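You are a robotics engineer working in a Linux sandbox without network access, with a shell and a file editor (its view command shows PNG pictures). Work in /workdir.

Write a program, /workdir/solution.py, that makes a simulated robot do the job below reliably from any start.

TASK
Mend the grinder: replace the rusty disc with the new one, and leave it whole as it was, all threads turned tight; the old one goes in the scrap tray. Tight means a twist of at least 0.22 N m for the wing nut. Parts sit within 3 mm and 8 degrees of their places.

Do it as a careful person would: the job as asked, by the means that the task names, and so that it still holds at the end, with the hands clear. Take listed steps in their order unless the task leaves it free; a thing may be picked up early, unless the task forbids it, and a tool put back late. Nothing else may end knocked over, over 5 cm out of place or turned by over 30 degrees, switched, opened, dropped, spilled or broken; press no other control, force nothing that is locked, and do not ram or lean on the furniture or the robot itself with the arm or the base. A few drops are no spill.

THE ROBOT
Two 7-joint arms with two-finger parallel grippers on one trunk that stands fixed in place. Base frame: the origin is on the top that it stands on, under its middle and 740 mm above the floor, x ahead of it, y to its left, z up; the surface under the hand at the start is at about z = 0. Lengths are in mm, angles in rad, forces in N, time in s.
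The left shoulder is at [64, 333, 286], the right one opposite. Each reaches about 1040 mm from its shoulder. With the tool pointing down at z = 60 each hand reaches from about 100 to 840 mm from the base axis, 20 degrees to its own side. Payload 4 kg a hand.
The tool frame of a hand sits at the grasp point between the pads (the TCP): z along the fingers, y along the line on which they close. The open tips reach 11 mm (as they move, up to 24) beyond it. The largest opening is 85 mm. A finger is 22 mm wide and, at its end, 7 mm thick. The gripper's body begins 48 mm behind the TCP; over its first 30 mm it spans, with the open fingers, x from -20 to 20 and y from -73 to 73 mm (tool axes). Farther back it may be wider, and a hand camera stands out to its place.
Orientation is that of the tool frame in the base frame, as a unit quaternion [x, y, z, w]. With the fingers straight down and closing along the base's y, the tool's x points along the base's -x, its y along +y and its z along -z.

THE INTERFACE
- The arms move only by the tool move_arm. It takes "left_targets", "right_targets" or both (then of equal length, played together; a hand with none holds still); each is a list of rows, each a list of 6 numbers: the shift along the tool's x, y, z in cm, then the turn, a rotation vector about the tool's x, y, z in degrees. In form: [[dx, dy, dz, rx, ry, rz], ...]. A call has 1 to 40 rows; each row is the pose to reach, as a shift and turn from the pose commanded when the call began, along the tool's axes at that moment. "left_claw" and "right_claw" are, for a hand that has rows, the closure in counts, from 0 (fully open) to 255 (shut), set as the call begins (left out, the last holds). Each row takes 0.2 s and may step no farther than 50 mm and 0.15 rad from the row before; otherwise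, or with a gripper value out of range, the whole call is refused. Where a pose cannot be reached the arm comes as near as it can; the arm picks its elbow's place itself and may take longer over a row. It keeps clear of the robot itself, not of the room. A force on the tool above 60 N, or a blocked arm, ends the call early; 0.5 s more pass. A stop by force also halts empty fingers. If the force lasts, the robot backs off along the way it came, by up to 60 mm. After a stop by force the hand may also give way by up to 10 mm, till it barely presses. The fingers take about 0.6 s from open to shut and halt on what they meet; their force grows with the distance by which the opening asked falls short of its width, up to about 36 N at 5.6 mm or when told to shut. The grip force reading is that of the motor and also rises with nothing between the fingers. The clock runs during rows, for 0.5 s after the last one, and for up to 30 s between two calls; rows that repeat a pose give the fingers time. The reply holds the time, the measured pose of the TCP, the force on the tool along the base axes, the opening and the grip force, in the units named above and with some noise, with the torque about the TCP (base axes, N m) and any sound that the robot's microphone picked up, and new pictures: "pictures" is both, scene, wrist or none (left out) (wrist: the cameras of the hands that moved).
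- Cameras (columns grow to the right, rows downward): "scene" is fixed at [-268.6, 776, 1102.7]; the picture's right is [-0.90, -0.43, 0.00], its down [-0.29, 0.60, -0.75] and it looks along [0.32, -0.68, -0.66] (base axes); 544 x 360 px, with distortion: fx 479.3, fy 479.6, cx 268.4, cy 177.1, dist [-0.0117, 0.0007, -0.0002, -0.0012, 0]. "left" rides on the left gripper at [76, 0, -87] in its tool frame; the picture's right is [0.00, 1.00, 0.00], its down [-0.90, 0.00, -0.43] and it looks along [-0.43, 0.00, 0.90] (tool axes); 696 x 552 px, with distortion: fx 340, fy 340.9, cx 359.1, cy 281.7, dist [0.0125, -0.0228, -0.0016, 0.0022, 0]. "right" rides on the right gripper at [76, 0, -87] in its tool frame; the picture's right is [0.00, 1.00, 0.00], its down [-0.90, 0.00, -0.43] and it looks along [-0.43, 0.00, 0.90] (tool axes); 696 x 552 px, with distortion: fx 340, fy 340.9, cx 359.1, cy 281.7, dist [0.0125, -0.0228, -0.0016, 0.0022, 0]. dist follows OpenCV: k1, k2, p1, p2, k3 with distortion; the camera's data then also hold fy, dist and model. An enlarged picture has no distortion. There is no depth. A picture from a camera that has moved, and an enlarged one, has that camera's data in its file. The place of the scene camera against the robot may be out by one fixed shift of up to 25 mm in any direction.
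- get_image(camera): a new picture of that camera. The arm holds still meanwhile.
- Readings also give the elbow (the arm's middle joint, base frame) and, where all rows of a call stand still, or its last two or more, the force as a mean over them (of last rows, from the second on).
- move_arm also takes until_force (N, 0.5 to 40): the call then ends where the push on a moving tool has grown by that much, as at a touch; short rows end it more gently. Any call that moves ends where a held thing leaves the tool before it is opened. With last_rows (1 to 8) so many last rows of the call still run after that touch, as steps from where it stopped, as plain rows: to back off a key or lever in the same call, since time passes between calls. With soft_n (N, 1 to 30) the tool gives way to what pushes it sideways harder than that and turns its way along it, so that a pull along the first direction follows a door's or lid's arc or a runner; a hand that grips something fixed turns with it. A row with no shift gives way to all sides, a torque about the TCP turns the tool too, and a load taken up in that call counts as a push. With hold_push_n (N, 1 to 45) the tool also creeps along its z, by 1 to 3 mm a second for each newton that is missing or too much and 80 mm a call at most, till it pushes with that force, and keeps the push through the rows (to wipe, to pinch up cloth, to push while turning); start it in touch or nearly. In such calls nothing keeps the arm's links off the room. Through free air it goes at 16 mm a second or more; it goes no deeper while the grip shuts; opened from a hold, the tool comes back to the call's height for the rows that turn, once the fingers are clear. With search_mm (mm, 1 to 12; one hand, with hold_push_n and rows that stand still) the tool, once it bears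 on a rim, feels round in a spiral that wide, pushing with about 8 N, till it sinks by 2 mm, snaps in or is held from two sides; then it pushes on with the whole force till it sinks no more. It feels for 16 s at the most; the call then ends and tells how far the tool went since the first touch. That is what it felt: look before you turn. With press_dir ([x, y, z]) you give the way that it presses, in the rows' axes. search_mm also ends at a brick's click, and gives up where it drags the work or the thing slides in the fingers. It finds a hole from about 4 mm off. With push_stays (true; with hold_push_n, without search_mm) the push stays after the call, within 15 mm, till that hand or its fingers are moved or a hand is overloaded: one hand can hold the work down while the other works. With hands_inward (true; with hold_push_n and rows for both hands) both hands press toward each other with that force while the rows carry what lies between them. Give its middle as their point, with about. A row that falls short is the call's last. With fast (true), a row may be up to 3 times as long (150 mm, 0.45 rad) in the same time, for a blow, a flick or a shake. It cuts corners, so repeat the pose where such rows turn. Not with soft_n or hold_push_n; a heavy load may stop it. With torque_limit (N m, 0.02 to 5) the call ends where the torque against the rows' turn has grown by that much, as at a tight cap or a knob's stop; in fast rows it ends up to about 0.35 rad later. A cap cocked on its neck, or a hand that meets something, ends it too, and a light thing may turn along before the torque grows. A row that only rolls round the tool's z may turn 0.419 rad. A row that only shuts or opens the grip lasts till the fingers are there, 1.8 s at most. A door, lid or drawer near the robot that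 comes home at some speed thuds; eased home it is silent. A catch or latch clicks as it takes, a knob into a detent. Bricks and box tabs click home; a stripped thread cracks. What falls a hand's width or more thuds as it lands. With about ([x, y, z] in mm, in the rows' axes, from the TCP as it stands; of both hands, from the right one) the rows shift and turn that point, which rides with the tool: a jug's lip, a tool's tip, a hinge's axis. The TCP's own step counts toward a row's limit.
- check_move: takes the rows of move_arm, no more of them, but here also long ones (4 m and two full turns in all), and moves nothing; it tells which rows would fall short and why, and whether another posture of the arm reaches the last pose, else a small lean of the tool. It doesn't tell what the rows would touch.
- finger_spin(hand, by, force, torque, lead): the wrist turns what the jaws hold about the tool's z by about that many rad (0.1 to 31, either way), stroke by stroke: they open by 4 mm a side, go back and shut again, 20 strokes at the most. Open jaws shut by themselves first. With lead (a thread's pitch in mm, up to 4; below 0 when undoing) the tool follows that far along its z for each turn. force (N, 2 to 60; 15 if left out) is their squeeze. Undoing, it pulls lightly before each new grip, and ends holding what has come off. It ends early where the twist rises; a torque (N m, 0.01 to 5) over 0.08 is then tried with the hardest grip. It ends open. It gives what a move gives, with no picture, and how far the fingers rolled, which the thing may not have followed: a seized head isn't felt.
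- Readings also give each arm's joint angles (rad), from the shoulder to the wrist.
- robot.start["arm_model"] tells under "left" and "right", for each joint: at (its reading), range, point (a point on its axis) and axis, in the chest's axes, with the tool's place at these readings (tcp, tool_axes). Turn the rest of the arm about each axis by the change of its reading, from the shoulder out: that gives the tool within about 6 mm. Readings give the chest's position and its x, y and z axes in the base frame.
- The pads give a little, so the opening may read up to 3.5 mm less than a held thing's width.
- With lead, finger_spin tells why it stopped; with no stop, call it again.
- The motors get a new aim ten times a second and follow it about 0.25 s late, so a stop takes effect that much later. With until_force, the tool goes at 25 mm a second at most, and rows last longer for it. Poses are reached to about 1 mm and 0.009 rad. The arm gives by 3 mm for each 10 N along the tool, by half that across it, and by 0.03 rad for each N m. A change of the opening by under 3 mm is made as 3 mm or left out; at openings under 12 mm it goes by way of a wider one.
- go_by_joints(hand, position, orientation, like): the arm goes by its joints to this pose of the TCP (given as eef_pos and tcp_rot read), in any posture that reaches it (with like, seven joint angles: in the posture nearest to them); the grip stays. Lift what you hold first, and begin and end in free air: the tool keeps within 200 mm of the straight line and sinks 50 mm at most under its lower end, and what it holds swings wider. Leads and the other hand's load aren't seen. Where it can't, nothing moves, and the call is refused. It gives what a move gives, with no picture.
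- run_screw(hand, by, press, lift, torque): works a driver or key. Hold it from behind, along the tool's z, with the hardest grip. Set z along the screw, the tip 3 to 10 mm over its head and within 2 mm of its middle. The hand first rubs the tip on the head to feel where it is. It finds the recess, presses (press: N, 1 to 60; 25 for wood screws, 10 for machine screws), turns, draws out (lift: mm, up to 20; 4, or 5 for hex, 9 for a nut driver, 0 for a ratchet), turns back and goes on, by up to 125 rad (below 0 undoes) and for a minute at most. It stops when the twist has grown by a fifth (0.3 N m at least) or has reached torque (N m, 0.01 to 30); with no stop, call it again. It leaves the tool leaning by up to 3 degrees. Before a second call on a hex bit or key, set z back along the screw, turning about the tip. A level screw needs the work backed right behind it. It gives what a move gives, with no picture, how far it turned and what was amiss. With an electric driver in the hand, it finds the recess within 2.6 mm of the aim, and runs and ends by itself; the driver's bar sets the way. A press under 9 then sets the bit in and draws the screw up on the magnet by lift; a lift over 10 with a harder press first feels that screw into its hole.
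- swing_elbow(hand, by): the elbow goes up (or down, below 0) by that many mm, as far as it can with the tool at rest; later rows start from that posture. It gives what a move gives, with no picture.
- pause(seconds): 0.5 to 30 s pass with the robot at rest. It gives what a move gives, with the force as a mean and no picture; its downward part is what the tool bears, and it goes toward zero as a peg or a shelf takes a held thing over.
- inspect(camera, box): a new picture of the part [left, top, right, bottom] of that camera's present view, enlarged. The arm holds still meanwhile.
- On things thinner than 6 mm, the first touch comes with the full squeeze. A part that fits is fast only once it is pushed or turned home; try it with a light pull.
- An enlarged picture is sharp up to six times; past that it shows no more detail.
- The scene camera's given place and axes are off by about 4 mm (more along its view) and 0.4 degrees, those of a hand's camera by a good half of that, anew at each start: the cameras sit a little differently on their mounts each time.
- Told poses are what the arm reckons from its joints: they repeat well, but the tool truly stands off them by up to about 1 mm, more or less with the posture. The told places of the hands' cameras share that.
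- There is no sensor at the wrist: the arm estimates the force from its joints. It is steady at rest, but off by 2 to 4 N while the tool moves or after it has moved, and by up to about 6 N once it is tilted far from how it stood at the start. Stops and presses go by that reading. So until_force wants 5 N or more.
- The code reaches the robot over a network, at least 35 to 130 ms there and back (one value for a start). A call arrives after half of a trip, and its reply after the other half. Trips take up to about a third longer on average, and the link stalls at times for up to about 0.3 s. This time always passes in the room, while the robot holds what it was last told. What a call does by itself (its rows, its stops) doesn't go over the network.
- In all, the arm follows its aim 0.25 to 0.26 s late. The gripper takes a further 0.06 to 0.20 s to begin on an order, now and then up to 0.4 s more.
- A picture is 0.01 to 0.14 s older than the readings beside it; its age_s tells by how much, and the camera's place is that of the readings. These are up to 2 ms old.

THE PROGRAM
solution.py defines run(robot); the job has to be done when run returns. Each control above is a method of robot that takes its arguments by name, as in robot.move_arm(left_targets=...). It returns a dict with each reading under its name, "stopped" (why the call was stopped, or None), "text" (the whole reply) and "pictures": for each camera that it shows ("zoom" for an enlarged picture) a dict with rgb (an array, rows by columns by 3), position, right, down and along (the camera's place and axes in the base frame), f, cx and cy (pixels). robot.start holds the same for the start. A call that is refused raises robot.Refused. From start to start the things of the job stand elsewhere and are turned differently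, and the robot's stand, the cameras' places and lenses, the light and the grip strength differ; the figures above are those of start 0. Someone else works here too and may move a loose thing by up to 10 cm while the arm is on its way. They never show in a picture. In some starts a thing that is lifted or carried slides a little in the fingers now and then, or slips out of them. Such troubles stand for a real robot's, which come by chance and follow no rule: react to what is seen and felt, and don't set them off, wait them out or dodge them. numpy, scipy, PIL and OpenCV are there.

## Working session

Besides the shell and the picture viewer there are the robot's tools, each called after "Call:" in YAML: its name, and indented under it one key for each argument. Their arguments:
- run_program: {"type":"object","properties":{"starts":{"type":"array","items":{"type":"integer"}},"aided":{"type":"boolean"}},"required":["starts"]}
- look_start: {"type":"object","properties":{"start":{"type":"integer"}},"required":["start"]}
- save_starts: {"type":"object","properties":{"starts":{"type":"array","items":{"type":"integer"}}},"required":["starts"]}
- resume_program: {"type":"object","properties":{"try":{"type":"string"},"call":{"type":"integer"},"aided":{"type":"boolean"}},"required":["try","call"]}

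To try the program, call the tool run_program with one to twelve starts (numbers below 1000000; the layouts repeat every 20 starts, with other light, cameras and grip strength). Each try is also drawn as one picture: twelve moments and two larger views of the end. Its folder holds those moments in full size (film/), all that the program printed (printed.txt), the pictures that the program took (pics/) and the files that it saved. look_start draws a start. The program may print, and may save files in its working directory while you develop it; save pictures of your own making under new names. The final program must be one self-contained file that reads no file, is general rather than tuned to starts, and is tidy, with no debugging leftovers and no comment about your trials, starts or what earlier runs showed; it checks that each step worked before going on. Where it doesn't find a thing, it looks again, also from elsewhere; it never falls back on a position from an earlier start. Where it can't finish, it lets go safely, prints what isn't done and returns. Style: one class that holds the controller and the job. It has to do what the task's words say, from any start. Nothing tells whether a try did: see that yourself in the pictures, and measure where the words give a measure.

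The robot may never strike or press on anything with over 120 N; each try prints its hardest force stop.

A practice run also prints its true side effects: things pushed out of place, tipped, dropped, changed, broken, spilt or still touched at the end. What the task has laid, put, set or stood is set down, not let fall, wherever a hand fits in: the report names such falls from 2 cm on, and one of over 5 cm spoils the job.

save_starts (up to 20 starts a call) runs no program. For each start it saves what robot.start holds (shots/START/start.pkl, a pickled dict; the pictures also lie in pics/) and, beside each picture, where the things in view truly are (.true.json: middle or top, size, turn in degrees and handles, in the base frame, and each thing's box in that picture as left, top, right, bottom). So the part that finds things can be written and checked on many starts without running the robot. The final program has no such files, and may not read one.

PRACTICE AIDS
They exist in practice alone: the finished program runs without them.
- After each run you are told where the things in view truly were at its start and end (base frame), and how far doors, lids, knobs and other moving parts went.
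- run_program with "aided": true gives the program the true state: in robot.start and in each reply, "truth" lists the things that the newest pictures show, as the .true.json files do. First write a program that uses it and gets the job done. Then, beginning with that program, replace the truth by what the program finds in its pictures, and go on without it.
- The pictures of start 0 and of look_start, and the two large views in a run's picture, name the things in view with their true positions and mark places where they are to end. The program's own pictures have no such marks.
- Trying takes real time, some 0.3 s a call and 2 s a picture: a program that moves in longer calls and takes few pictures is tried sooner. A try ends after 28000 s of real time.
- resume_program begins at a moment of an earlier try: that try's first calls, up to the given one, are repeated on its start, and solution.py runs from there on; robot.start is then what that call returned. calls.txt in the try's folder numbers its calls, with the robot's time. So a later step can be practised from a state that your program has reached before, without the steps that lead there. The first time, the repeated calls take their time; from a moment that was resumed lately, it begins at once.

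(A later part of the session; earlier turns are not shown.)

```bash
cd /workdir && sed -n 1,490p src/e_find.py
```

```text
    def calibrate(self, hand):
        """Find how a hand's camera really sits from the picture of its open finger pads."""
        if self.opening(hand) < OPEN - 1:
            self.follow([self.aim[hand]], OPEN, hand)
        view = self.make_view(self.robot.get_image(camera=hand)["pictures"][hand])
        told = np.linalg.inv(self.hand_pose(hand) @ FLIP) @ view["camera"]
        view["camera"] = told
        pads = self.fit([view], pad_shape(), np.eye(4), (2, 2, 2, 0.25, 0.25, 0.25), 6, pivot=told[:3, 3])
        if self.support([view], pad_shape(), pads) < 0.6:
            pads = np.eye(4)
        self.mount[hand] = np.linalg.inv(pads) @ told
        self.correction[hand] = np.linalg.inv(told) @ self.mount[hand]

    def carried(self):
        """The thing in the hand as a list of (shape, pose)."""
        return [(self.held["shape"], self.held_pose())] if self.held else []

    def picture(self, picture, camera):
        """A view in which the working hand's load hides what lies behind it."""
        view = self.make_view(picture, camera)
        if camera == self.hand:
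            view["blockers"] += self.carried()
        return view

    def look(self, camera=None):
        """A whole picture, sorted by colour; what it shows of the bench goes into the map."""
        camera = camera or self.hand
        view = self.picture(self.robot.get_image(camera=camera)["pictures"][camera], camera)
        self.sort_colours(view, camera)
        if camera in HANDS:
            self.carve(view)
        return view

    def close_up(self, points):
        """An enlarged picture of these points from the working hand."""
        whole = self.robot.start["pictures"][self.hand]
        lens = {"camera": self.hand_pose() @ FLIP @ self.mount[self.hand],
                "matrix": np.array([[whole["f"], 0, whole["cx"]], [0, whole["f"], whole["cy"]]])}
        pixels, size = self.project(lens, points)[0], np.array(whole["rgb"].shape[1::-1])
        low, high = np.clip(pixels.min(axis=0) - 12, 0, size), np.clip(pixels.max(axis=0) + 12, 0, size)
        extent = size * np.clip(np.max((high - low) / size), 1 / 6, 1)
        low = np.clip((low + high - extent) / 2, 0, size - extent)
        reply = self.robot.inspect(camera=self.hand, box=[int(edge) for edge in (*low, *low + extent)])
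        return self.picture(reply["pictures"]["zoom"], self.hand)

    def sort_colours(self, view, camera):
        """Tell wood, metal, rust and red apart by their tint against the bench's own."""
        logs = np.log(cv2.GaussianBlur(view["rgb"], (0, 0), 0.8) + 4)
        tints = np.stack([logs[..., 0] - logs[..., 1], logs[..., 1] - logs[..., 2], logs.mean(axis=2)])
        like_wood = (np.abs(tints[0] - 0.3) < 0.2) & (np.abs(tints[1] - 0.5) < 0.2) & (tints[2] > 3.7)
        if like_wood.sum() > self.wood.get(camera, (0,))[0]:
            self.wood[camera] = like_wood.sum(), np.median(tints[:, like_wood], axis=1)
        wood_tint = self.wood[camera][1] if camera in self.wood else np.array([0.28, 0.42, 4.6])
        red, yellow, light = tints - wood_tint[:, None, None]
        colours = {"wood": (np.abs(red) < 0.09) & (yellow > -0.11) & (yellow < 0.25) & (light > -1.1),
                   "metal": (red < -0.13) & (yellow < -0.21) & (light > -2.0),
                   "rust": (red > 0.15) & (red < 0.55) & (yellow < 0.02) & (yellow > -0.4),
                   "red": red > 0.6}
        colours["plain"] = ~colours["metal"] & ~colours["rust"]
        colours["not red"] = ~colours["red"]
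        for name, mask in (("bench", colours["wood"]), ("low", ~colours["metal"] & (light > -1.1))):
            colours[name] = ndimage.binary_erosion(ndimage.binary_opening(mask, iterations=6), iterations=2)
        view["colours"], view["depths"] = colours, self.depths(view, view["blockers"])

    def depths(self, view, things):
        """How far the camera sees, pixel by pixel, before one of these (shape, pose) things."""
        height, width = view["rgb"].shape[:2]
        rows, columns = np.mgrid[2:height:4, 2:width:4]
        rays = np.c_[columns.ravel(), rows.ravel(), np.ones(rows.size)] @ np.linalg.inv(view["matrix"]).T
        shares = self.cover(view["camera"][:3, 3], moved(view["camera"], FAR * rays), things)
        depths = ndimage.minimum_filter(FAR * (1 - shares).reshape(rows.shape), 3)
        return cv2.resize(depths, (width, height), interpolation=cv2.INTER_NEAREST)

    def behind(self, view, things):
        """The view with these (shape, pose) things known to be in it."""
        return {**view, "depths": np.minimum(view["depths"], self.depths(view, things) + 6)}

    def read(self, view, image, points):
        """An image's values where the view shows these points, and which of them it shows at all."""
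        pixels, depth = self.project(view, points)
        pixels = np.round(pixels).astype(int)
        shown = np.all((pixels >= 0) & (pixels < image.shape[::-1]), axis=-1)
        pixels[~shown] = 0
        shown &= depth < view["depths"][pixels[..., 1], pixels[..., 0]]
        return image[pixels[..., 1], pixels[..., 0]] * shown, shown

    def shows(self, view, colour, points):
        return self.read(view, view["colours"][colour], points)

    # ------------------------------------------------------------ the map of the bench

    def carve(self, view):
        """Space is free wherever a picture shows bench behind it or, higher up, floor or tray."""
        for layer, z in enumerate(LAYERS):
            bare, inside = self.shows(view, "bench" if z < 90 else "low",
                                      np.dstack([self.ground, np.full(CELLS, z)]))
            self.seen[..., layer] |= inside
            self.free[..., layer] |= bare
        self.draw_map()

    def draw_map(self):
        """How high the unknown things stand, where nothing hangs over the bench, how far its edges are.

        What seems to stand low beside a known thing is taken for a stain.
        """
        known = [(post, 120) for post in self.posts]
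        known += [(thing["pose"][:2, 3], thing["radius"] + 20) for thing in (self.grinder, self.tray, *self.parts)
                  if thing["pose"] is not None and not thing["lost"]]
        self.clutter = np.where(self.free.any(axis=2), LAYERS[self.free.argmax(axis=2)] - LAYERS[0], 1000.0)
        for point, radius in known:
            distance = np.linalg.norm(self.ground - point, axis=2)
            self.clutter[(distance < radius) | (distance < 110) & (self.clutter < 110)] = 0
        tall = ndimage.binary_opening((self.clutter > 100) & self.seen[..., 0], iterations=2)
        roofed = ndimage.binary_opening(np.any(self.seen & ~self.free, axis=2))
        self.covered = ~self.free[..., 0] | roofed & ndimage.binary_dilation(tall, iterations=12)
        bench = np.zeros(CELLS, np.uint8)
        bare = np.vstack([np.argwhere(ndimage.binary_opening(self.free[..., 0], iterations=2)),
                          *(self.cells_of(ring(60, 0, *post)) for post in self.posts)])
        cv2.fillConvexPoly(bench, cv2.convexHull(bare[:, ::-1].astype(np.int32)), 1)
        self.margins = CELL * ndimage.distance_transform_edt(bench)

    # ------------------------------------------------------------ finding things

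    def spot(self, view, part, near=None, besides=()):
        """Where a whole picture shows this thing lying on a floor: (quality, pose)."""
        def match(colour, points):
            right, shown = self.shows(view, colour, places[:, None] + points)
            return right.sum(axis=1) / np.maximum(shown.sum(axis=1), 0.7 * len(points))

        others = self.obstacles(part)
        view = self.behind(view, self.metalwork(part))
        step = np.clip(part["radius"] / 8, 3, 7)
        low, high = CORNER, CORNER + CELL * np.array(CELLS)
        if near is not None:
            low, high = near[:2, 3] - 150, near[:2, 3] + 150
        places = np.stack(np.meshgrid(np.arange(low[0], high[0], step), np.arange(low[1], high[1], step),
                                      [0.0]), axis=-1).reshape(-1, 3)
        places = places[self.on_map(self.margins, places) > 0]
        for point, distance in [(post, 55) for post in self.posts] + [(pose[:2, 3], 20) for pose in besides]:
            places = places[np.linalg.norm(places[:, :2] - point, axis=1) > distance]
        if part["seat"] is not None:
            places[:, 2] = self.floor_level(places)
        (colour, inner), (around, outer) = part["marks"]
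        core = inner[np.argsort(np.linalg.norm(inner[:, :2], axis=1))[:8]]
        places = places[np.max([match(colour, moved(pose_at(yaw=yaw), core)) for yaw in (0, 60, 120)], axis=0) > 0.24]
        turns = [(pose_at(yaw=yaw), rest) for rest in part["rests"]
                 for yaw in range(0, 360 if tilt_of(rest) else 180, 10 if part["period"] == 180 else 360)]
        scores = np.array([match(colour, moved(turn @ rest, inner)) * match(around, moved(turn, outer))
                           for turn, rest in turns])
        best = 0.0, None
        for _ in range(8):
            if not scores.size or scores.max() < max(0.35, best[0]):
                break
            row, index = np.unravel_index(scores.argmax(), scores.shape)
            guess = turns[row][0] @ turns[row][1]
            pose = self.fit([view], part["shape"], shifted(guess, *places[index]),
                            (8, 8, 0.3, 0.1, 0.1, 8), 1.5 * step, others)
            quality = scores.max() * self.support([view], part["shape"], pose, others, 0.8)
            best = max(best, (quality * (0.9 if tilt_of(guess) else 1), pose), key=first_of)
            alike = [min(angle_between(guess, turn @ rest @ pose_at(yaw=yaw)) for yaw in (0, 180)) < 35
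                     for turn, rest in turns]
            scores[np.ix_(alike, np.linalg.norm(places - places[index], axis=1) < part["radius"] / 2)] = 0
        return best

    def best_turn(self, views, part, pose, others=()):
        """The pose turned about its axis so that it matches the pictures best."""
        turns = [pose @ pose_at(yaw=yaw) for yaw in np.arange(0, part["period"], 6)]
        return max(turns, key=lambda turn: self.support(views, part["shape"], turn, others, 0.7))

    def best_fit(self, views, part, guesses, spread):
        """(support, pose) for that of the guesses which the pictures bear out best once it is fitted."""
        shape, others, found = part["shape"], self.obstacles(part), []
        for guess in guesses:
            pose = self.fit(views, shape, guess, spread, 4, others)
            if part["kind"] == "disc":
                pose = self.fit(views, shape, self.best_turn(views, part, pose, others), spread, 2, others)
            found.append((self.support(views, shape, pose, others, 0.5), pose))
        return max(found, key=first_of)

    def sight(self, part, needed=0.47):
        """Measure a loose thing closely where it was, or else on a floor near there."""
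        def measure(pose, others):
            return self.best_fit([self.close_up(moved(pose, shape["points"]))], part, [pose, *others], ON_A_PLANE)

        shape = part["shape"]
        found = measure(part["pose"], [])
        if found[0] < 0.72:
            quality, pose = self.spot(self.look(), part, part["pose"])
            if quality > 0.15:
                middle = moved(pose, part["marks"][0][1]).mean(axis=0)
                place = pose_at(*middle[:2], lowest(shape, pose), yaw_of(pose))
                rests = [place @ turn @ rest for rest in part["rests"] for turn in headings(0, 180)]
                found = max(found, measure(pose, rests), key=first_of)
        if found[0] < needed:
            return False
        alike = [found[1] @ turn for turn in headings(*range(0, 360, part["period"]))]
        part["pose"] = min(alike, key=lambda other: angle_between(other, part["pose"]))
        return True

    def assembly(self):
        """The grinder's frame with the disc and bridge that are on it now, in its own frame."""
        return union((self.frame, np.eye(4)), *[(part["shape"], part["seat"]) for part in self.parts
                                                if part["mounted"] and part["kind"] != "nut"])

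    def place_grinder(self, pose):
        """Keep the grinder's pose, and with it those of the parts on it."""
        self.grinder["pose"] = pose_at(*pose[:2, 3], 0, yaw_of(pose))
        for part in self.parts:
            if part["mounted"] and part["kind"] == "nut" and part["pose"] is not None:
                part["pose"] = pose_at(*self.seat_of(part)[:2, 3], part["pose"][2, 3], yaw_of(part["pose"]))
            elif part["mounted"]:
                part["pose"] = self.seat_of(part)

    def sight_grinder(self, focus, radius):
        """Measure the grinder anew, as the working hand sees it round this pose."""
        shape = self.assembly()
        others = [(nut["shape"], nut["pose"]) for nut in self.nuts if nut["mounted"]]
        view = self.close_up(moved(focus, turned([(radius, -10), (radius, 25)], sides=12)))
        pose = self.fit([view], shape, self.grinder["pose"], (1.5, 1.5, 0.3, 0.05, 0.05, 0.4), 4, others,
                        pivot=focus[:3, 3])
        if self.support([view], shape, pose, others, 0.5) < 0.4:
            raise RuntimeError("the grinder does not look as it should")
        self.place_grinder(pose)
        return view

    def sight_nut(self, nut):
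        """Measure how high a nut sits on its stud and how it is turned. False if it is not there."""
        view = self.sight_grinder(self.seat_of(nut), 45)
        others = [(self.assembly(), self.grinder["pose"])]
        pose = self.fit([view], nut["shape"], self.best_turn([view], nut, nut["pose"], others),
                        (0.3, 0.3, 3, 0.2, 0.2, 6), 3, others)
        if self.support([view], nut["shape"], pose, others, 0.5) < 0.45:
            return False
        nut["pose"] = pose_at(*self.seat_of(nut)[:2, 3], max(NUT_Z, pose[2, 3]), yaw_of(pose))
        return True

    def check_grasp(self, spread=None, reach=6):
        """Measure how the held part lies in the fingers, where it may have slid or swung. False if unsure."""
        part = self.held
        spread = spread or ((3, 0.5, 3, 1, 8, 8) if part["straight"] else ANYHOW)
        view = self.close_up(moved(self.held_pose(), part["shape"]["points"]))
        view["camera"], view["blockers"] = FLIP @ self.mount[self.hand], [(view["blockers"][0][0], FLIP)]
        pivot = pose_at(z=-tip_reach(self.opening()) + 8)
        best, whole = (0.0, None), len(self.outline(view, part["shape"], part["grasp"])) + 1
        changes = [np.eye(4), pose_at(z=-6), pose_at(yaw=20), pose_at(yaw=-20)]
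        for change in changes + [pose_at(z=-2, pitch=s * angle) for angle in range(20, 101, 20) for s in (1, -1)]:
            guess = pivot @ change @ np.linalg.inv(pivot) @ part["grasp"]
            grasp = self.fit([view], part["shape"], guess, spread, reach, pivot=pivot[:3, 3])
            shown = min(1, 1.3 * len(self.outline(view, part["shape"], grasp)) / whole)
            support = shown * self.support([view], part["shape"], grasp, slack=0.5)
            if support > best[0] + 0.06:
                best = support, grasp
            if best[0] > 0.76:
                break
        if best[0] > 0.4:
            part["grasp"] = best[1]
        return best[0] > 0.4

    def survey(self):
        """Find the grinder, the new disc and the tray, and map the room; the funnel faces its wall."""
        for hand in HANDS:
            self.calibrate(hand)
        views = [self.look(hand) for hand in HANDS]
        for hand in HANDS:
            side = np.sign(self.twist(hand))
            for twist in (50 * side, -70 * side):
                poses = self.rolled(self.aim[hand], twist - self.twist(hand))
                if self.reachable(hand, poses):
                    self.follow(poses, hand=hand)
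                    views.append(self.look(hand))
        for thing in (self.grinder, self.new, self.tray):
            quality, pose = self.best_spot(views, thing)
            if quality > 0.33:
                thing["pose"] = pose
            else:
                self.search(thing)
                views.append(self.look())
            if thing is self.grinder:
                pose = self.fit(views, thing["shape"], thing["pose"], (4, 4, 0.3, 0.05, 0.05, 3), 8)
                self.place_grinder(max(pose, pose @ pose_at(yaw=180), key=lambda way: self.support(
                    views, self.stand, way, [(thing["shape"], way)], 1.0)))
        self.draw_map()
        backward = self.grinder["pose"][:2, 1]
        self.wall = np.r_[-backward, np.max(self.ground[self.margins > 0] @ backward) + CELL]
        self.hand = None
        self.hand = self.hands_for([thing["pose"][:2, 3] for thing in (self.grinder, self.new, self.tray)])[0]

    def best_spot(self, views, thing, besides=()):
        return max([(0.0, None)] + [self.spot(view, thing, besides=besides) for view in views], key=first_of)

    def stand_at(self, point, poses):
        """Take a hand to the cheapest that it reaches of the (cost, pose) that poses(hand) gives."""
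        for hand in self.hands_for([point]):
            option = self.choose(hand, [(cost, [pose]) for cost, pose in poses(hand)], limit=8)
            if option:
                self.hand = hand
                self.travel(option[1][0], None if self.held else OPEN)
                return True
        return False

    def eye_on(self, thing, pose):
        """Bring a hand's camera to where it sees a thing at this pose, past whatever stands near."""
        points = moved(pose, thing["shape"]["points"][::25])

        def poses(hand):
            for back in (0, 60, 120):
                for yaw in range(0, 360, 30):
                    place = moved(pose_at(*pose[:3, 3], yaw), [-back, 0, 0])
                    level = max(place[2] + 90 + thing["radius"], self.safe_levels(hand, place[None])[0])
                    stand = pose_at(*place[:2], level, yaw)
                    eye = (stand @ FLIP @ self.mount[hand])[:3, 3]
                    blind = np.mean(self.cover(eye, points, self.obstacles(thing) + [(self.trunk, np.eye(4))]) > 0)
                    yield 400 * blind + 0.2 * back + 0.3 * level, stand

        return self.stand_at(pose[:2, 3], poses)

    # ------------------------------------------------------------ looking for what is missing

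    def likely_space(self, views, part, corner):
        """For the cells of a box: how well the pictures bear out that the part fills each, and
        how far each is from what could carry it."""
        cells = corner + VOXEL * np.stack(np.meshgrid(*map(np.arange, VOXELS), indexing="ij"), axis=-1).reshape(-1, 3)
        right, shown = sum(np.array(self.shows(view, part["marks"][0][0], cells), float) for view in views)
        solid = cells[:, 2] < self.floor_level(cells)
        for shape, pose in self.obstacles(part):
            points = moved(np.linalg.inv(pose), cells)
            for body, planes in zip(shape["bodies"], shape["planes"]):
                index = np.flatnonzero(np.all((points >= body.min(axis=0)) & (points <= body.max(axis=0)), axis=1))
                solid[index] |= np.all(points[index] @ planes[:, :3].T + planes[:, 3] < 0, axis=1)
        return ((~solid * (right + 0.25) / (shown + 0.5)).reshape(VOXELS),
                VOXEL * ndimage.distance_transform_edt(~solid.reshape(VOXELS)))

    def grain(self, view, others):
        """The doubled direction of the edge at each pixel, as a complex number; known edges count less."""
        rgb = cv2.GaussianBlur(view["rgb"], (0, 0), 0.8)
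        slope = cv2.Sobel(rgb, -1, 0, 1) - 1j * cv2.Sobel(rgb, -1, 1, 0)
        grain = np.mean(slope ** 2, axis=2) / (20 + 0.5 * rgb.mean(axis=2)) ** 2
        known = np.zeros(grain.shape, bool)
        for shape, pose in others:
            points = moved(pose, shape["points"][self.outline(view, shape, pose, others)])
            columns, rows = np.round(self.project(view, points)[0]).astype(int).T
            known[rows, columns] = True
        return grain / (np.abs(grain) + 0.1) * np.where(ndimage.binary_dilation(known, iterations=2), 0.4, 1)

    def along_grain(self, views, grains, shape, poses):
        """How well a shape's sharp edges run along those of the pictures, for each of many poses."""
        edges = np.flatnonzero(shape["sharp"])
        edges = edges[::len(edges) // 70 + 1]
        points = moved_by_each(poses, shape["points"][edges])
        ahead = moved_by_each(poses, shape["points"][edges] + shape["tangents"][edges])
        found, total = 0.0, 0.5 * len(edges)
        for view, grain in zip(views, grains):
            sight = ((view["camera"][:3, 3] - poses[:, None, :3, 3]) @ poses[:, :3, :3])[:, 0]
            facing = np.maximum(sight @ shape["one"][edges].T, sight @ shape["other"][edges].T) > 0
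            values, shown = self.read(view, grain, points)
            along = (self.project(view, ahead)[0] - self.project(view, points)[0]) @ [1, 1j] + 1e-9
            weights = facing * shown * np.abs(along)
            found = found + np.sum(weights * np.clip(np.real(values * np.conj(along) / along), -0.3, 1), axis=1)
            total = total + weights.sum(axis=1)
        return found / total

    def hunt(self, views, part, centre):
        """Where several views of one place show a part, however it lies or leans: (quality, pose).

        Many poses are drawn where the colours allow the part; the best climb onto the edges.
        """
        def filling(poses):
            cells = np.round((moved_by_each(poses, inner) - corner) / VOXEL).astype(np.int16)
            return likely[tuple(np.moveaxis(np.clip(cells, 0, np.array(VOXELS, np.int16) - 1), -1, 0))].mean(axis=1)

        def rate(poses):
            return np.concatenate([np.sqrt(filling(some)) * self.along_grain(views, blurred, shape, some)
                                   for some in np.array_split(poses, len(poses) // 2000 + 1)])

        shape, inner, others = part["shape"], part["marks"][0][1], self.obstacles(part)
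        views = [self.behind(view, others) for view in views]
        corner = np.array([*centre[:2] - VOXEL * (VOXELS[0] // 2), -VOXEL])
        likely, aloft = self.likely_space(views, part, corner)
        allowed = (likely > 0.6) & (aloft < 0.75 * part["radius"])
        if not allowed.any():
            return 0.0, None
        random, odds = np.random.default_rng(0), 1 / (ndimage.uniform_filter(allowed * 1.0, 15)[allowed] + 0.01)
        lying = np.array([turn @ rest for rest in part["rests"] + part["rests"][:1] for turn in headings(*range(360))])
        drawn = []
        for _ in range(10):
            poses = random.choice(lying, 50000)
            poses[::2, :3, :3] = Rotation.from_quat(random.normal(size=(25000, 4))).as_matrix()
            cells = random.choice(np.argwhere(allowed), 50000, p=odds / odds.sum()) + random.uniform(-0.5, 0.5, (50000, 3))
            poses[:, :3, 3] = corner + VOXEL * cells - poses[:, :3, :3] @ inner.mean(axis=0)
            drawn.append(poses[np.argsort(-np.minimum(filling(poses), 0.7), kind="stable")[:10000]])
        poses, grains = np.concatenate(drawn), [self.grain(view, others) for view in views]
        levers = np.maximum(np.ptp(inner, axis=0)[[1, 0, 0]] / 2, 10)
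        for blur, count, tries in ((3.2, 4000, 8), (2.4, 1200, 16), (1.7, 300, 30), (1.2, 80, 40)):
            blurred = [ndimage.gaussian_filter(grain, blur) * (1 + 0.5 * blur) for grain in grains]
            poses = poses[np.argsort(-rate(poses))[:count]]
            scores = rate(poses)
            for _ in range(tries):
                steps = random.normal(size=(2, count, 3)) * blur * random.uniform(0.1, 1.3, (count, 1))
                nudged = poses.copy()
                nudged[:, :3, :3] = poses[:, :3, :3] @ Rotation.from_rotvec(steps[0] / levers).as_matrix()
                nudged[:, :3, 3] += steps[1]
                rated = rate(nudged)
                poses[rated > scores], scores = nudged[rated > scores], np.maximum(rated, scores)
        poses, found = poses[np.argsort(-scores)], []
        while len(poses) and len(found) < 6:
            support, pose = self.best_fit(views, part, poses[:1], ANYHOW)
            points = moved(pose, shape["points"])
            afloat = np.min(points[:, 2] - self.floor_level(points))
            gap = min(gap_between(shape, pose, others), afloat)
            quality = support * min(1, rate(pose[None])[0] / 0.36) * (1 - 0.04 * max(0, abs(gap + 1) - 4))
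            found.append((quality, shifted(pose, z=-afloat) if abs(afloat) < 4 else pose))
            axes = moved_by_each(poses, np.array([[0, 0, 0], [0, 0, 20.0]]))
            poses = poses[np.abs(axes - axes[0]).max(axis=(1, 2)) > 4]
        return max(found, key=first_of)

    def look_round(self, centre):
        """Enlarged pictures of the room round this point, from all sides that a hand reaches."""
        def poses(hand):
            for radius in (110, 55):
                place = moved(pose_at(*centre, side), [-radius, 0, 170])
                level = max(place[2], self.safe_levels(hand, place[None])[0])
                for yaw in (0, -25, 25):
                    yield abs(yaw) + level - radius, pose_at(*place[:2], level, side + yaw)

        views, outward = [], bearing(self.base[self.hand], centre)
        for side in outward + 30 + 60 * np.arange(6):
            if self.stand_at(centre[:2], poses):
                views.append(self.close_up(centre + turned([(135, -40), (135, 70)])))
                self.sort_colours(views[-1], self.hand)
        return views

    def outlooks(self, centre):
        """Points over the bench to look from, one after the other, the first near this point."""
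        points = self.ground[self.margins > 150]
        points = points[(points[:, 0] > 150) & (np.linalg.norm(points, axis=1) < 750)]
        for post in self.posts:
            points = points[np.linalg.norm(points - post, axis=1) > 240]
        while len(points):
            point = points[np.linalg.norm(points - centre, axis=1).argmin()]
            points = points[np.linalg.norm(points - point, axis=1) > 200]
            yield point

    def leads(self, thing, centre):
        """(pose, support needed) for where a thing seems to be, as the hands look ever farther from this point."""
        def nook():
            place = nooks.pop(0)
            views = self.look_round(place) if thing["seat"] is not None else []
            quality, pose = self.hunt(views, thing, place) if len(views) > 1 else (0.0, None)
            return [(pose, 0.47)] if quality > 0.43 else []

        nooks = [known["pose"][:3, 3] + [0, 0, z] for known, z in ((self.grinder, 100), (self.tray, 20))
                 if known["pose"] is not None]
        points, tried = list(self.outlooks(centre))[:6], []
        if nooks and np.linalg.norm(nooks[0][:2] - centre) < 150:
            yield from nook()
        for point in points:
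            views = [self.look() for twist in (-120, 0, 120)
                     if self.stand_at(point, lambda hand: [(0.0, self.twisted(hand, (*point, 380), twist))])]
            for _ in range(3):
                quality, pose = self.best_spot(views, thing, tried)
                if quality < 0.2:
                    break
                tried.append(pose)
                yield pose, 0.47 if thing["seat"] is None else 0.7
                if quality > 0.3:
                    nooks.insert(0, np.array([*pose[:2, 3], 30]))
                    yield from nook()
            if nooks:
                yield from nook()
        nooks += [np.array([*point, 60]) for point in points]
        while nooks:
            yield from nook()

    def search(self, thing):
        """Look all over the bench for a thing, and go close to whatever looks like it."""
        last, thing["lost"] = thing["pose"], True
        hints = [last if last is not None else self.spot(self.look("scene"), thing)[1], self.grinder["pose"]]
        centre = next((hint[:2, 3] for hint in hints if hint is not None), (300, 0))
        for pose, needed in self.leads(thing, centre):
            thing["pose"] = pose
            if self.eye_on(thing, pose) and self.sight(thing, needed):
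                thing["lost"] = False
                return self.draw_map()
            thing["pose"] = last
        raise LookupError(f"could not find the {thing['name']}")
```

```bash
cd /workdir && sed -n 1,330p src/f_job.py
```

```text
    # ------------------------------------------------------------ taking and setting down

    def sunk(self, pose, opening):
        """How far the hand would have to rise from this pose to keep off the floors."""
        corners = np.vstack(hand_shape(opening)["bodies"])
        points = moved(pose, corners)
        return max(0.0, np.max(self.floor_level(points) + 0.4 + 0.07 * np.maximum(0, corners[:, 2]) - points[:, 2]))

    def landing(self, part, grasp, width):
        """(cost, pose at the origin) for the best way to leave a part that is held so on the bench.

        Hand and part share the lean between them; from a small lean the part rights itself.
        Failing that, it is laid so that the next hold can stand it up.
        """
        def off(pose, rest):
            one, other = (np.r_[np.abs(frame[2, :2]), frame[2, 2]] for frame in (pose, rest))
            return np.degrees(np.arccos(np.clip(one @ other, -1, 1)))

        hand, heart = np.linalg.inv(grasp), part["marks"][0][1].mean(axis=0)
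        options, best = [], (1000.0, None)
        for axis in headings(0, bearing((0, 0), hand[:3, 2]) + 90):
            for roll in range(-180, 180, 5):
                pose = axis @ pose_at(roll=roll) @ axis.T
                if tilt_of(pose @ hand) < MOST_LEAN:
                    astray = min(25, *(off(pose, rest) for rest in part["rests"][1:3]))
                    unrest = roll ** 2 / 15 if abs(roll) < 36 else 350 + astray ** 2 / 2
                    options.append((tilt_of(pose @ hand) ** 2 / 40 + unrest, pose))
        for cost, pose in sorted(options, key=first_of):
            if cost < best[0]:
                pose = grounded(part["shape"], pose)
                drop = max(self.sunk(shifted(pose @ hand, x=FAR), round(width + more)) for more in (0, LET_GO))
                cost += 8 * drop + 2 * abs(moved(pose, heart)[2] - heart[2])
                if drop < 7 and cost < best[0]:
                    best = cost, shifted(pose, z=drop)
        return best

    @staticmethod
    def gripped(hold, grasp):
        """How a part that lies so between the open fingers comes to lie once they shut."""
        x, y, z = moved(grasp, hold["point"])
        return pose_at(x, 0, z, roll=hold["skew"]) @ shifted(grasp, -x, -y, -z)

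    def ways_to_hold(self, part, straight):
        """(cost, hand poses, hold, opening) for the straight or the other holds that there is room for."""
        ways, itself = [], [(part["shape"], part["pose"])]
        for hold in part["holds"]:
            width, ideal = hold["width"], part["pose"] @ hold["pose"]
            if hold["straight"] != straight or tilt_of(ideal) > MOST_LEAN:
                continue
            for opening in sorted({opening_for(width), round(width + 22), round(width + 12)}, reverse=True):
                raised = max(self.sunk(ideal, round(width)), self.sunk(ideal, opening))
                pose = shifted(ideal, z=raised)
                along, across, height = moved(np.linalg.inv(pose) @ part["pose"], hold["point"])
                if (abs(along) > 9 or abs(across) > 4 or height + tip_reach(width) < 2.5
                        or gap_between(hand_shape(opening), pose, itself, 2) < 1):
                    continue
                poses = [backed(pose, by) for by in (0, 25, 50, HOVER)]
                poses += [shifted(poses[-1], z=by) for by in (40, 80)]
                room = self.room(hand_shape(opening), poses, part)
                if room > 2.5:
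                    cost = tilt_of(pose) ** 2 / 40 + 8 * max(0, 12 - room) + 6 * raised
                    if not straight:
                        grasp = self.gripped(hold, np.linalg.inv(pose) @ part["pose"])
                        cost += 200 + self.landing(part, grasp, width)[0]
                    ways.append((cost, [poses[3], pose], hold, opening))
                    break
        return ways

    def approach(self, part, goal):
        """Bring the hand that lies best for the part and its goal near it. Returns the way to hold it."""
        found, point = [], (goal @ part["holds"][0]["pose"])[:3, 3]
        self.draw_map()
        for straight in (True, False):
            ways = self.ways_to_hold(part, straight)
            for hand in self.hands_for([part["pose"][:2, 3], goal[:2, 3]]):
                way = self.choose(hand, ways, limit=30)
                if way:
                    ends = [self.twisted(hand, point, twist) for twist in (-120, -60, 0, 60, 120)]
                    stranded = straight and not self.choose(hand, [(0.0, [backed(end, HOVER), end]) for end in ends])
                    found.append((way[0] + 250 * stranded, hand, way))
                    if found[-1][0] < min(map(first_of, ways)) + 100:
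                        break
            if found:
                break
        else:
            if not part["mounted"]:
                self.sweep(part)
            raise RuntimeError(f"neither hand gets hold of the {part['name']} where it lies")
        _, self.hand, (_, poses, hold, opening) = min(found, key=first_of)
        self.make_room(self.hand, poses)
        self.travel(poses[0], opening)
        return poses[-1], hold

    def ways_to_sweep(self, part):
        """(cost, hand poses, shift) for the ways in which shut fingers can push a part toward open bench."""
        def part_passes(shift):
            return (self.floor_level(points + shift).max() < points[:, 2].min() + 3
                    and self.room(shape, [shifted(pose, *shift + [0, 0, 2])], part) > -1)

        def hand_passes(place):
            return not self.sunk(place, SHUT) and self.room(hand, [place, backed(place, 45)], part) > 2.5

        shape, pose, hand = part["shape"], part["pose"], hand_shape(SHUT)
        middle, points = moved(pose, part["marks"][0][1]).mean(axis=0), moved(pose, shape["points"])
        bare = (self.skyline() < 15) & (self.margins > 40)
        for post in self.posts:
            bare &= np.linalg.norm(self.ground - post, axis=2) > 90
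        openness, ways = CELL * ndimage.distance_transform_edt(bare), []
        for way in ring(1, 0, sides=16):
            shifts = list(itertools.takewhile(part_passes, np.outer(range(30, 106, 15), way)))
            rear = middle * [1, 1, 0] + way * (np.min((points - middle) @ way) - 16)
            for turn, lean in itertools.product(headings(*range(0, 360, 30)), (0, 25, 45, 58)) if shifts else ():
                start = backed(shifted(turn @ pose_at(pitch=lean), *rear), tip_reach(SHUT))
                start = shifted(start, z=self.sunk(start, SHUT) + 1)
                if (lowest(hand, start) < points[:, 2].max() - 5 and hand_passes(start)
                        and gap_between(hand, start, [(shape, pose)], 2) > 1):
                    ends = list(itertools.takewhile(hand_passes, (shifted(start, *shift) for shift in shifts)))
                    if ends and hand_passes(backed(start, HOVER)):
                        gain = min(90, self.on_map(openness, middle + shifts[len(ends) - 1])) + 6 * len(ends)
                        ways.append((lean - 4 * gain, [backed(start, HOVER), start, ends[-1]], shifts[len(ends) - 1]))
        return ways

    def sweep(self, part):
        """Push a part that no hold fits out of its nook, gently; it has to be looked for afterwards."""
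        part["lost"] = True
        ways = self.ways_to_sweep(part)
        for hand in self.hands_for([part["pose"][:2, 3]]):
            way = self.choose(hand, ways, limit=30)
            if way:
                self.hand, (hover, start, end) = hand, way[1]
                self.travel(hover, SHUT)
                self.flops.append(start)
                if self.feel(start, 8) < 3.5:
                    self.feel(end, 10)
                    part["pose"] = shifted(part["pose"], *way[2])
                return

    def miss(self, part):
        """Give up on a step because a part is not as it should be; it has to be looked for."""
        part["lost"], part["mounted"], part["tight"] = True, False, False
        raise RuntimeError(f"the {part['name']} is not where it should be")

    def pick(self, part, goal):
        """Close a hand on a part and lift it clear."""
        target, hold = self.approach(part, goal)
        before = part["pose"]
        if part["mounted"]:
            self.sight_grinder(before, part["radius"] + 10)
        elif not self.sight(part):
            self.miss(part)
        if apart(before, part["pose"]) > 2 or angle_between(before, part["pose"]) > 5:
            target, hold = self.approach(part, goal)
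            before = part["pose"]
        self.settle(backed(part["pose"] @ np.linalg.inv(before) @ target, 30))
        shape, others = part["shape"], self.obstacles(part)
        view = self.close_up(moved(part["pose"], shape["points"]))
        part["pose"] = self.fit([view], shape, part["pose"], (1.5, 1.5, 0.2, 0.1, 0.1, 2), 3, others)
        if self.support([view], shape, part["pose"], others, 0.5) < 0.4:
            self.miss(part)
        target = part["pose"] @ np.linalg.inv(before) @ target
        self.settle(backed(target, 30))
        self.flops.append(target)
        if self.feel(target, 10) > 3.5:
            self.miss(part)
        self.settle(target)
        self.close_on(part, hold["width"], 3 if hold["straight"] else 4 + abs(hold["skew"]) / 2)
        self.held, part["mounted"], part["straight"] = part, False, hold["straight"]
        part["grasp"] = self.gripped(hold, np.linalg.inv(self.hand_pose()) @ part["pose"])
        if hold["straight"]:
            self.check_grasp((1.5, 1.0, 0.3, 0.2, 0.2, 3), 3)
        if self.feel(shifted(backed(self.aim[self.hand], 25), z=5), 22) > 5:
            self.feel(target, 10)
            self.miss(self.lose())
        self.flops.pop()
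        if tilt_of(target) > 10:
            self.back_off(HOVER - 25)

    def take(self, part, goal):
        """Get a part into a straight hold, by way of the bench if it lies badly."""
        for _ in range(4):
            self.pick(part, goal)
            if part["straight"]:
                return
            self.lay_aside()
        raise RuntimeError(f"the {part['name']} does not stand up")

    def close_on(self, part, width, slack=3.0):
        self.grip(SHUT)
        if not -4.5 < self.opening() - width < slack:
            self.miss(part)

    def holding_at(self, pose):
        """The hand pose that puts the held part at this pose."""
        return pose @ np.linalg.inv(self.held["grasp"])

    def line_up(self, pose):
        """The same, with the grasp measured anew; the part must not have swung far in the fingers."""
        self.check_grasp()
        if tilt_of(np.linalg.inv(self.aim[self.hand]) @ self.holding_at(pose)) > 20:
            raise RuntimeError(f"the {self.held['name']} has turned in the fingers")
        return self.holding_at(pose)

    def sink(self, level, force):
        """Lower the held part till something bears it. True if its foot then is at this level."""
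        self.lower(self.held_pose()[2, 3] - level + 4, force)
        if self.held_pose()[2, 3] > level + 2:
            self.check_grasp()
        return self.held_pose()[2, 3] <= level + 2

    def release(self, pose):
        """Open where the held part comes to rest, at about this pose, and draw the hand back."""
        self.held["pose"], self.held = pose, None
        width = self.opening()
        self.grip(width + LET_GO)
        self.back_off(40)
        self.go(backed(self.aim[self.hand], HOVER - 40), opening_for(width))

    def set_down(self, pose):
        """Lower the held part onto a floor, let go once that bears it and see that it stays."""
        part = self.held
        self.feel(self.line_up(shifted(pose, z=12)), 14)
        if not part["straight"]:
            self.feel(self.holding_at(shifted(pose, z=1)), 6)
        elif not (self.sink(pose[2, 3], 6) or self.sink(pose[2, 3], 9)):
            self.shunned.append(pose[:2, 3])
            raise RuntimeError(f"something is in the way of the {part['name']}")
        rests = [pose_at(*pose[:2, 3], self.floor_level(pose[None, :3, 3])[0], yaw_of(pose)) @ turn @ rest @ turn
                 for rest in part["rests"][:3] for turn in headings(0, 180)]
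        self.release(min(rests, key=lambda rest: angle_between(rest, pose)))
        if not self.sight(part):
            self.miss(part)

    def free_points(self, part):
        """Well spaced points of the bare bench for a part to wait at, with their costs."""
        points = self.ground[::2, ::2][self.margins[::2, ::2] > 100]
        points = points[(points[:, 0] > 100) & (self.highest(self.covered, points, 30) == 0)
                        & (np.linalg.norm(points - self.base[self.hand], axis=1) < 700)]
        for point, distance in ([(self.posts[0], 200), (self.grinder["pose"][:2, 3], 165)]
                                + [(base, 250) for base in self.base.values()] + [(bad, 50) for bad in self.shunned]):
            points = points[np.linalg.norm(points - point, axis=1) > distance]
        goal = (self.tray if part is self.rusty else self.grinder)["pose"][:2, 3]
        costs = (0.7 * np.linalg.norm(points - goal, axis=1) + 0.3 * np.linalg.norm(points - self.aim[self.hand][:2, 3], axis=1)
                 + 3 * np.maximum(0, np.linalg.norm(points - self.base[self.hand], axis=1) - 580)
                 + np.maximum(0, self.highest(self.clutter, points, 120) - 70))
        for thing in (self.tray, *self.parts):
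            if thing is not part and not thing["mounted"] and not thing["lost"]:
                gap = np.linalg.norm(points - thing["pose"][:2, 3], axis=1) - thing["radius"] - part["radius"]
                costs += 2 * np.maximum(0, 70 - gap)
        while len(points):
            point = points[costs.argmin()]
            yield costs.min(), point
            far = np.linalg.norm(points - point, axis=1) > 45
            points, costs = points[far], costs[far]

    def unhandiness(self, pose, heights):
        """The cost of leaving a part on its side at this pose, where a leaning hand has to take it next."""
        heading = bearing((0, 0), pose[:2, 2])
        hand = pose_at(*pose[:2, 3], 25, heading) @ pose_at(pitch=45)
        room = min(self.room(hand_shape(AJAR), [hand]), self.arm_room(self.hand, hand, heights))
        return 400 * (room < 5) + 150 * abs(np.cos(np.radians(heading - bearing(self.base[self.hand], pose[:2, 3]))))

    def free_places(self, part):
        """(cost, hand poses, part pose) for the ways to leave the held part on the bench."""
        rest = self.landing(part, part["grasp"], self.opening())[1]
        if rest is None:
            raise RuntimeError(f"the {part['name']} does not lie well in the fingers")
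        grip, shape = self.holding_at(rest), hand_shape(round(self.opening() + LET_GO))
        leaning = max(tilt_of(rest), tilt_of(grip)) > 12
        options, places, heights = [], 0, self.skyline()
        for cost, point in self.free_points(part):
            before = len(options)
            for twist in range(-135, 136, 30 if leaning else 45):
                pose = pose_at(*point, 0, yaw_of(self.twisted(self.hand, (*point, 0), twist)) - yaw_of(grip)) @ rest
                end = self.holding_at(pose)
                if self.highest(self.covered, moved(pose, part["shape"]["points"][::40]), 15).any():
                    continue
                room = min(self.room(part["shape"], [pose]), self.room(shape, [end, backed(end, HOVER)]))
                if room > 12:
                    lookout = pose_at(*end[:2, 3], end[2, 3] + HOVER + 40 * leaning, yaw_of(end))
                    unhandy = self.unhandiness(pose, heights) if tilt_of(rest) > 36 else 0
                    options.append((cost + 6 * (30 - room) + unhandy, [lookout, backed(end, HOVER), end], pose))
            places += len(options) > before
            if places > 5 + 6 * leaning:
                break
        return options

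    def lay_aside(self):
        """Leave the held part on a free spot of the bench, upright if the hold allows it."""
        part = self.held
        for _ in range(6):
            self.check_grasp()
            option = self.choose(self.hand, self.free_places(part), limit=30)
            if option is None:
                break
            _, (lookout, hover, _), pose = option
            self.travel(lookout)
            spot = (moved(pose, part["shape"]["points"][::40])[:, None] + ring(12, 0, sides=6)) * [1, 1, 0]
            bare, shown = self.shows(self.look(), "wood", spot)
            if np.sum(shown & ~bare) <= 0.05 * shown.sum():
                self.travel(hover)
                return self.set_down(pose)
            self.shunned.append(pose[:2, 3])
        raise RuntimeError(f"there is no free spot for the {part['name']}")

    # ------------------------------------------------------------ fitting

    def bring_over_seat(self, options, top):
        """Carry the held part to just over what it has to slide onto, all measured anew.

        options are (cost, the part's pose on the grinder, further hand poses to be in reach).
        """
        part = self.held
        choices = []
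        for cost, seat, further in options:
            end = self.holding_at(self.grinder["pose"] @ seat)
            peek = moved(pose_at(yaw=yaw_of(end)), part["peek"])
            choices.append((cost, [shifted(end, *peek), shifted(end, z=part["peek"][2]), end, *further], seat))
        choice = self.choose(self.hand, choices)
        if choice is None:
            raise RuntimeError(f"this hand cannot fit the {part['name']}")
        _, (peek, *_), seat = choice
        self.travel(peek)
        self.sight_grinder(self.seat_of(part), max(45, part["radius"] + 35))
        pose = self.grinder["pose"] @ seat
        self.go(self.line_up(shifted(pose, z=part["peek"][2])))
        over = shifted(pose, z=top + 8 - seat[2, 3])
        self.settle(self.holding_at(over))
        if not self.check_grasp() or tilt_of(part["grasp"]) > 10:
            raise RuntimeError(f"the {part['name']} does not lie well in the fingers")
        self.settle(self.holding_at(over))
```

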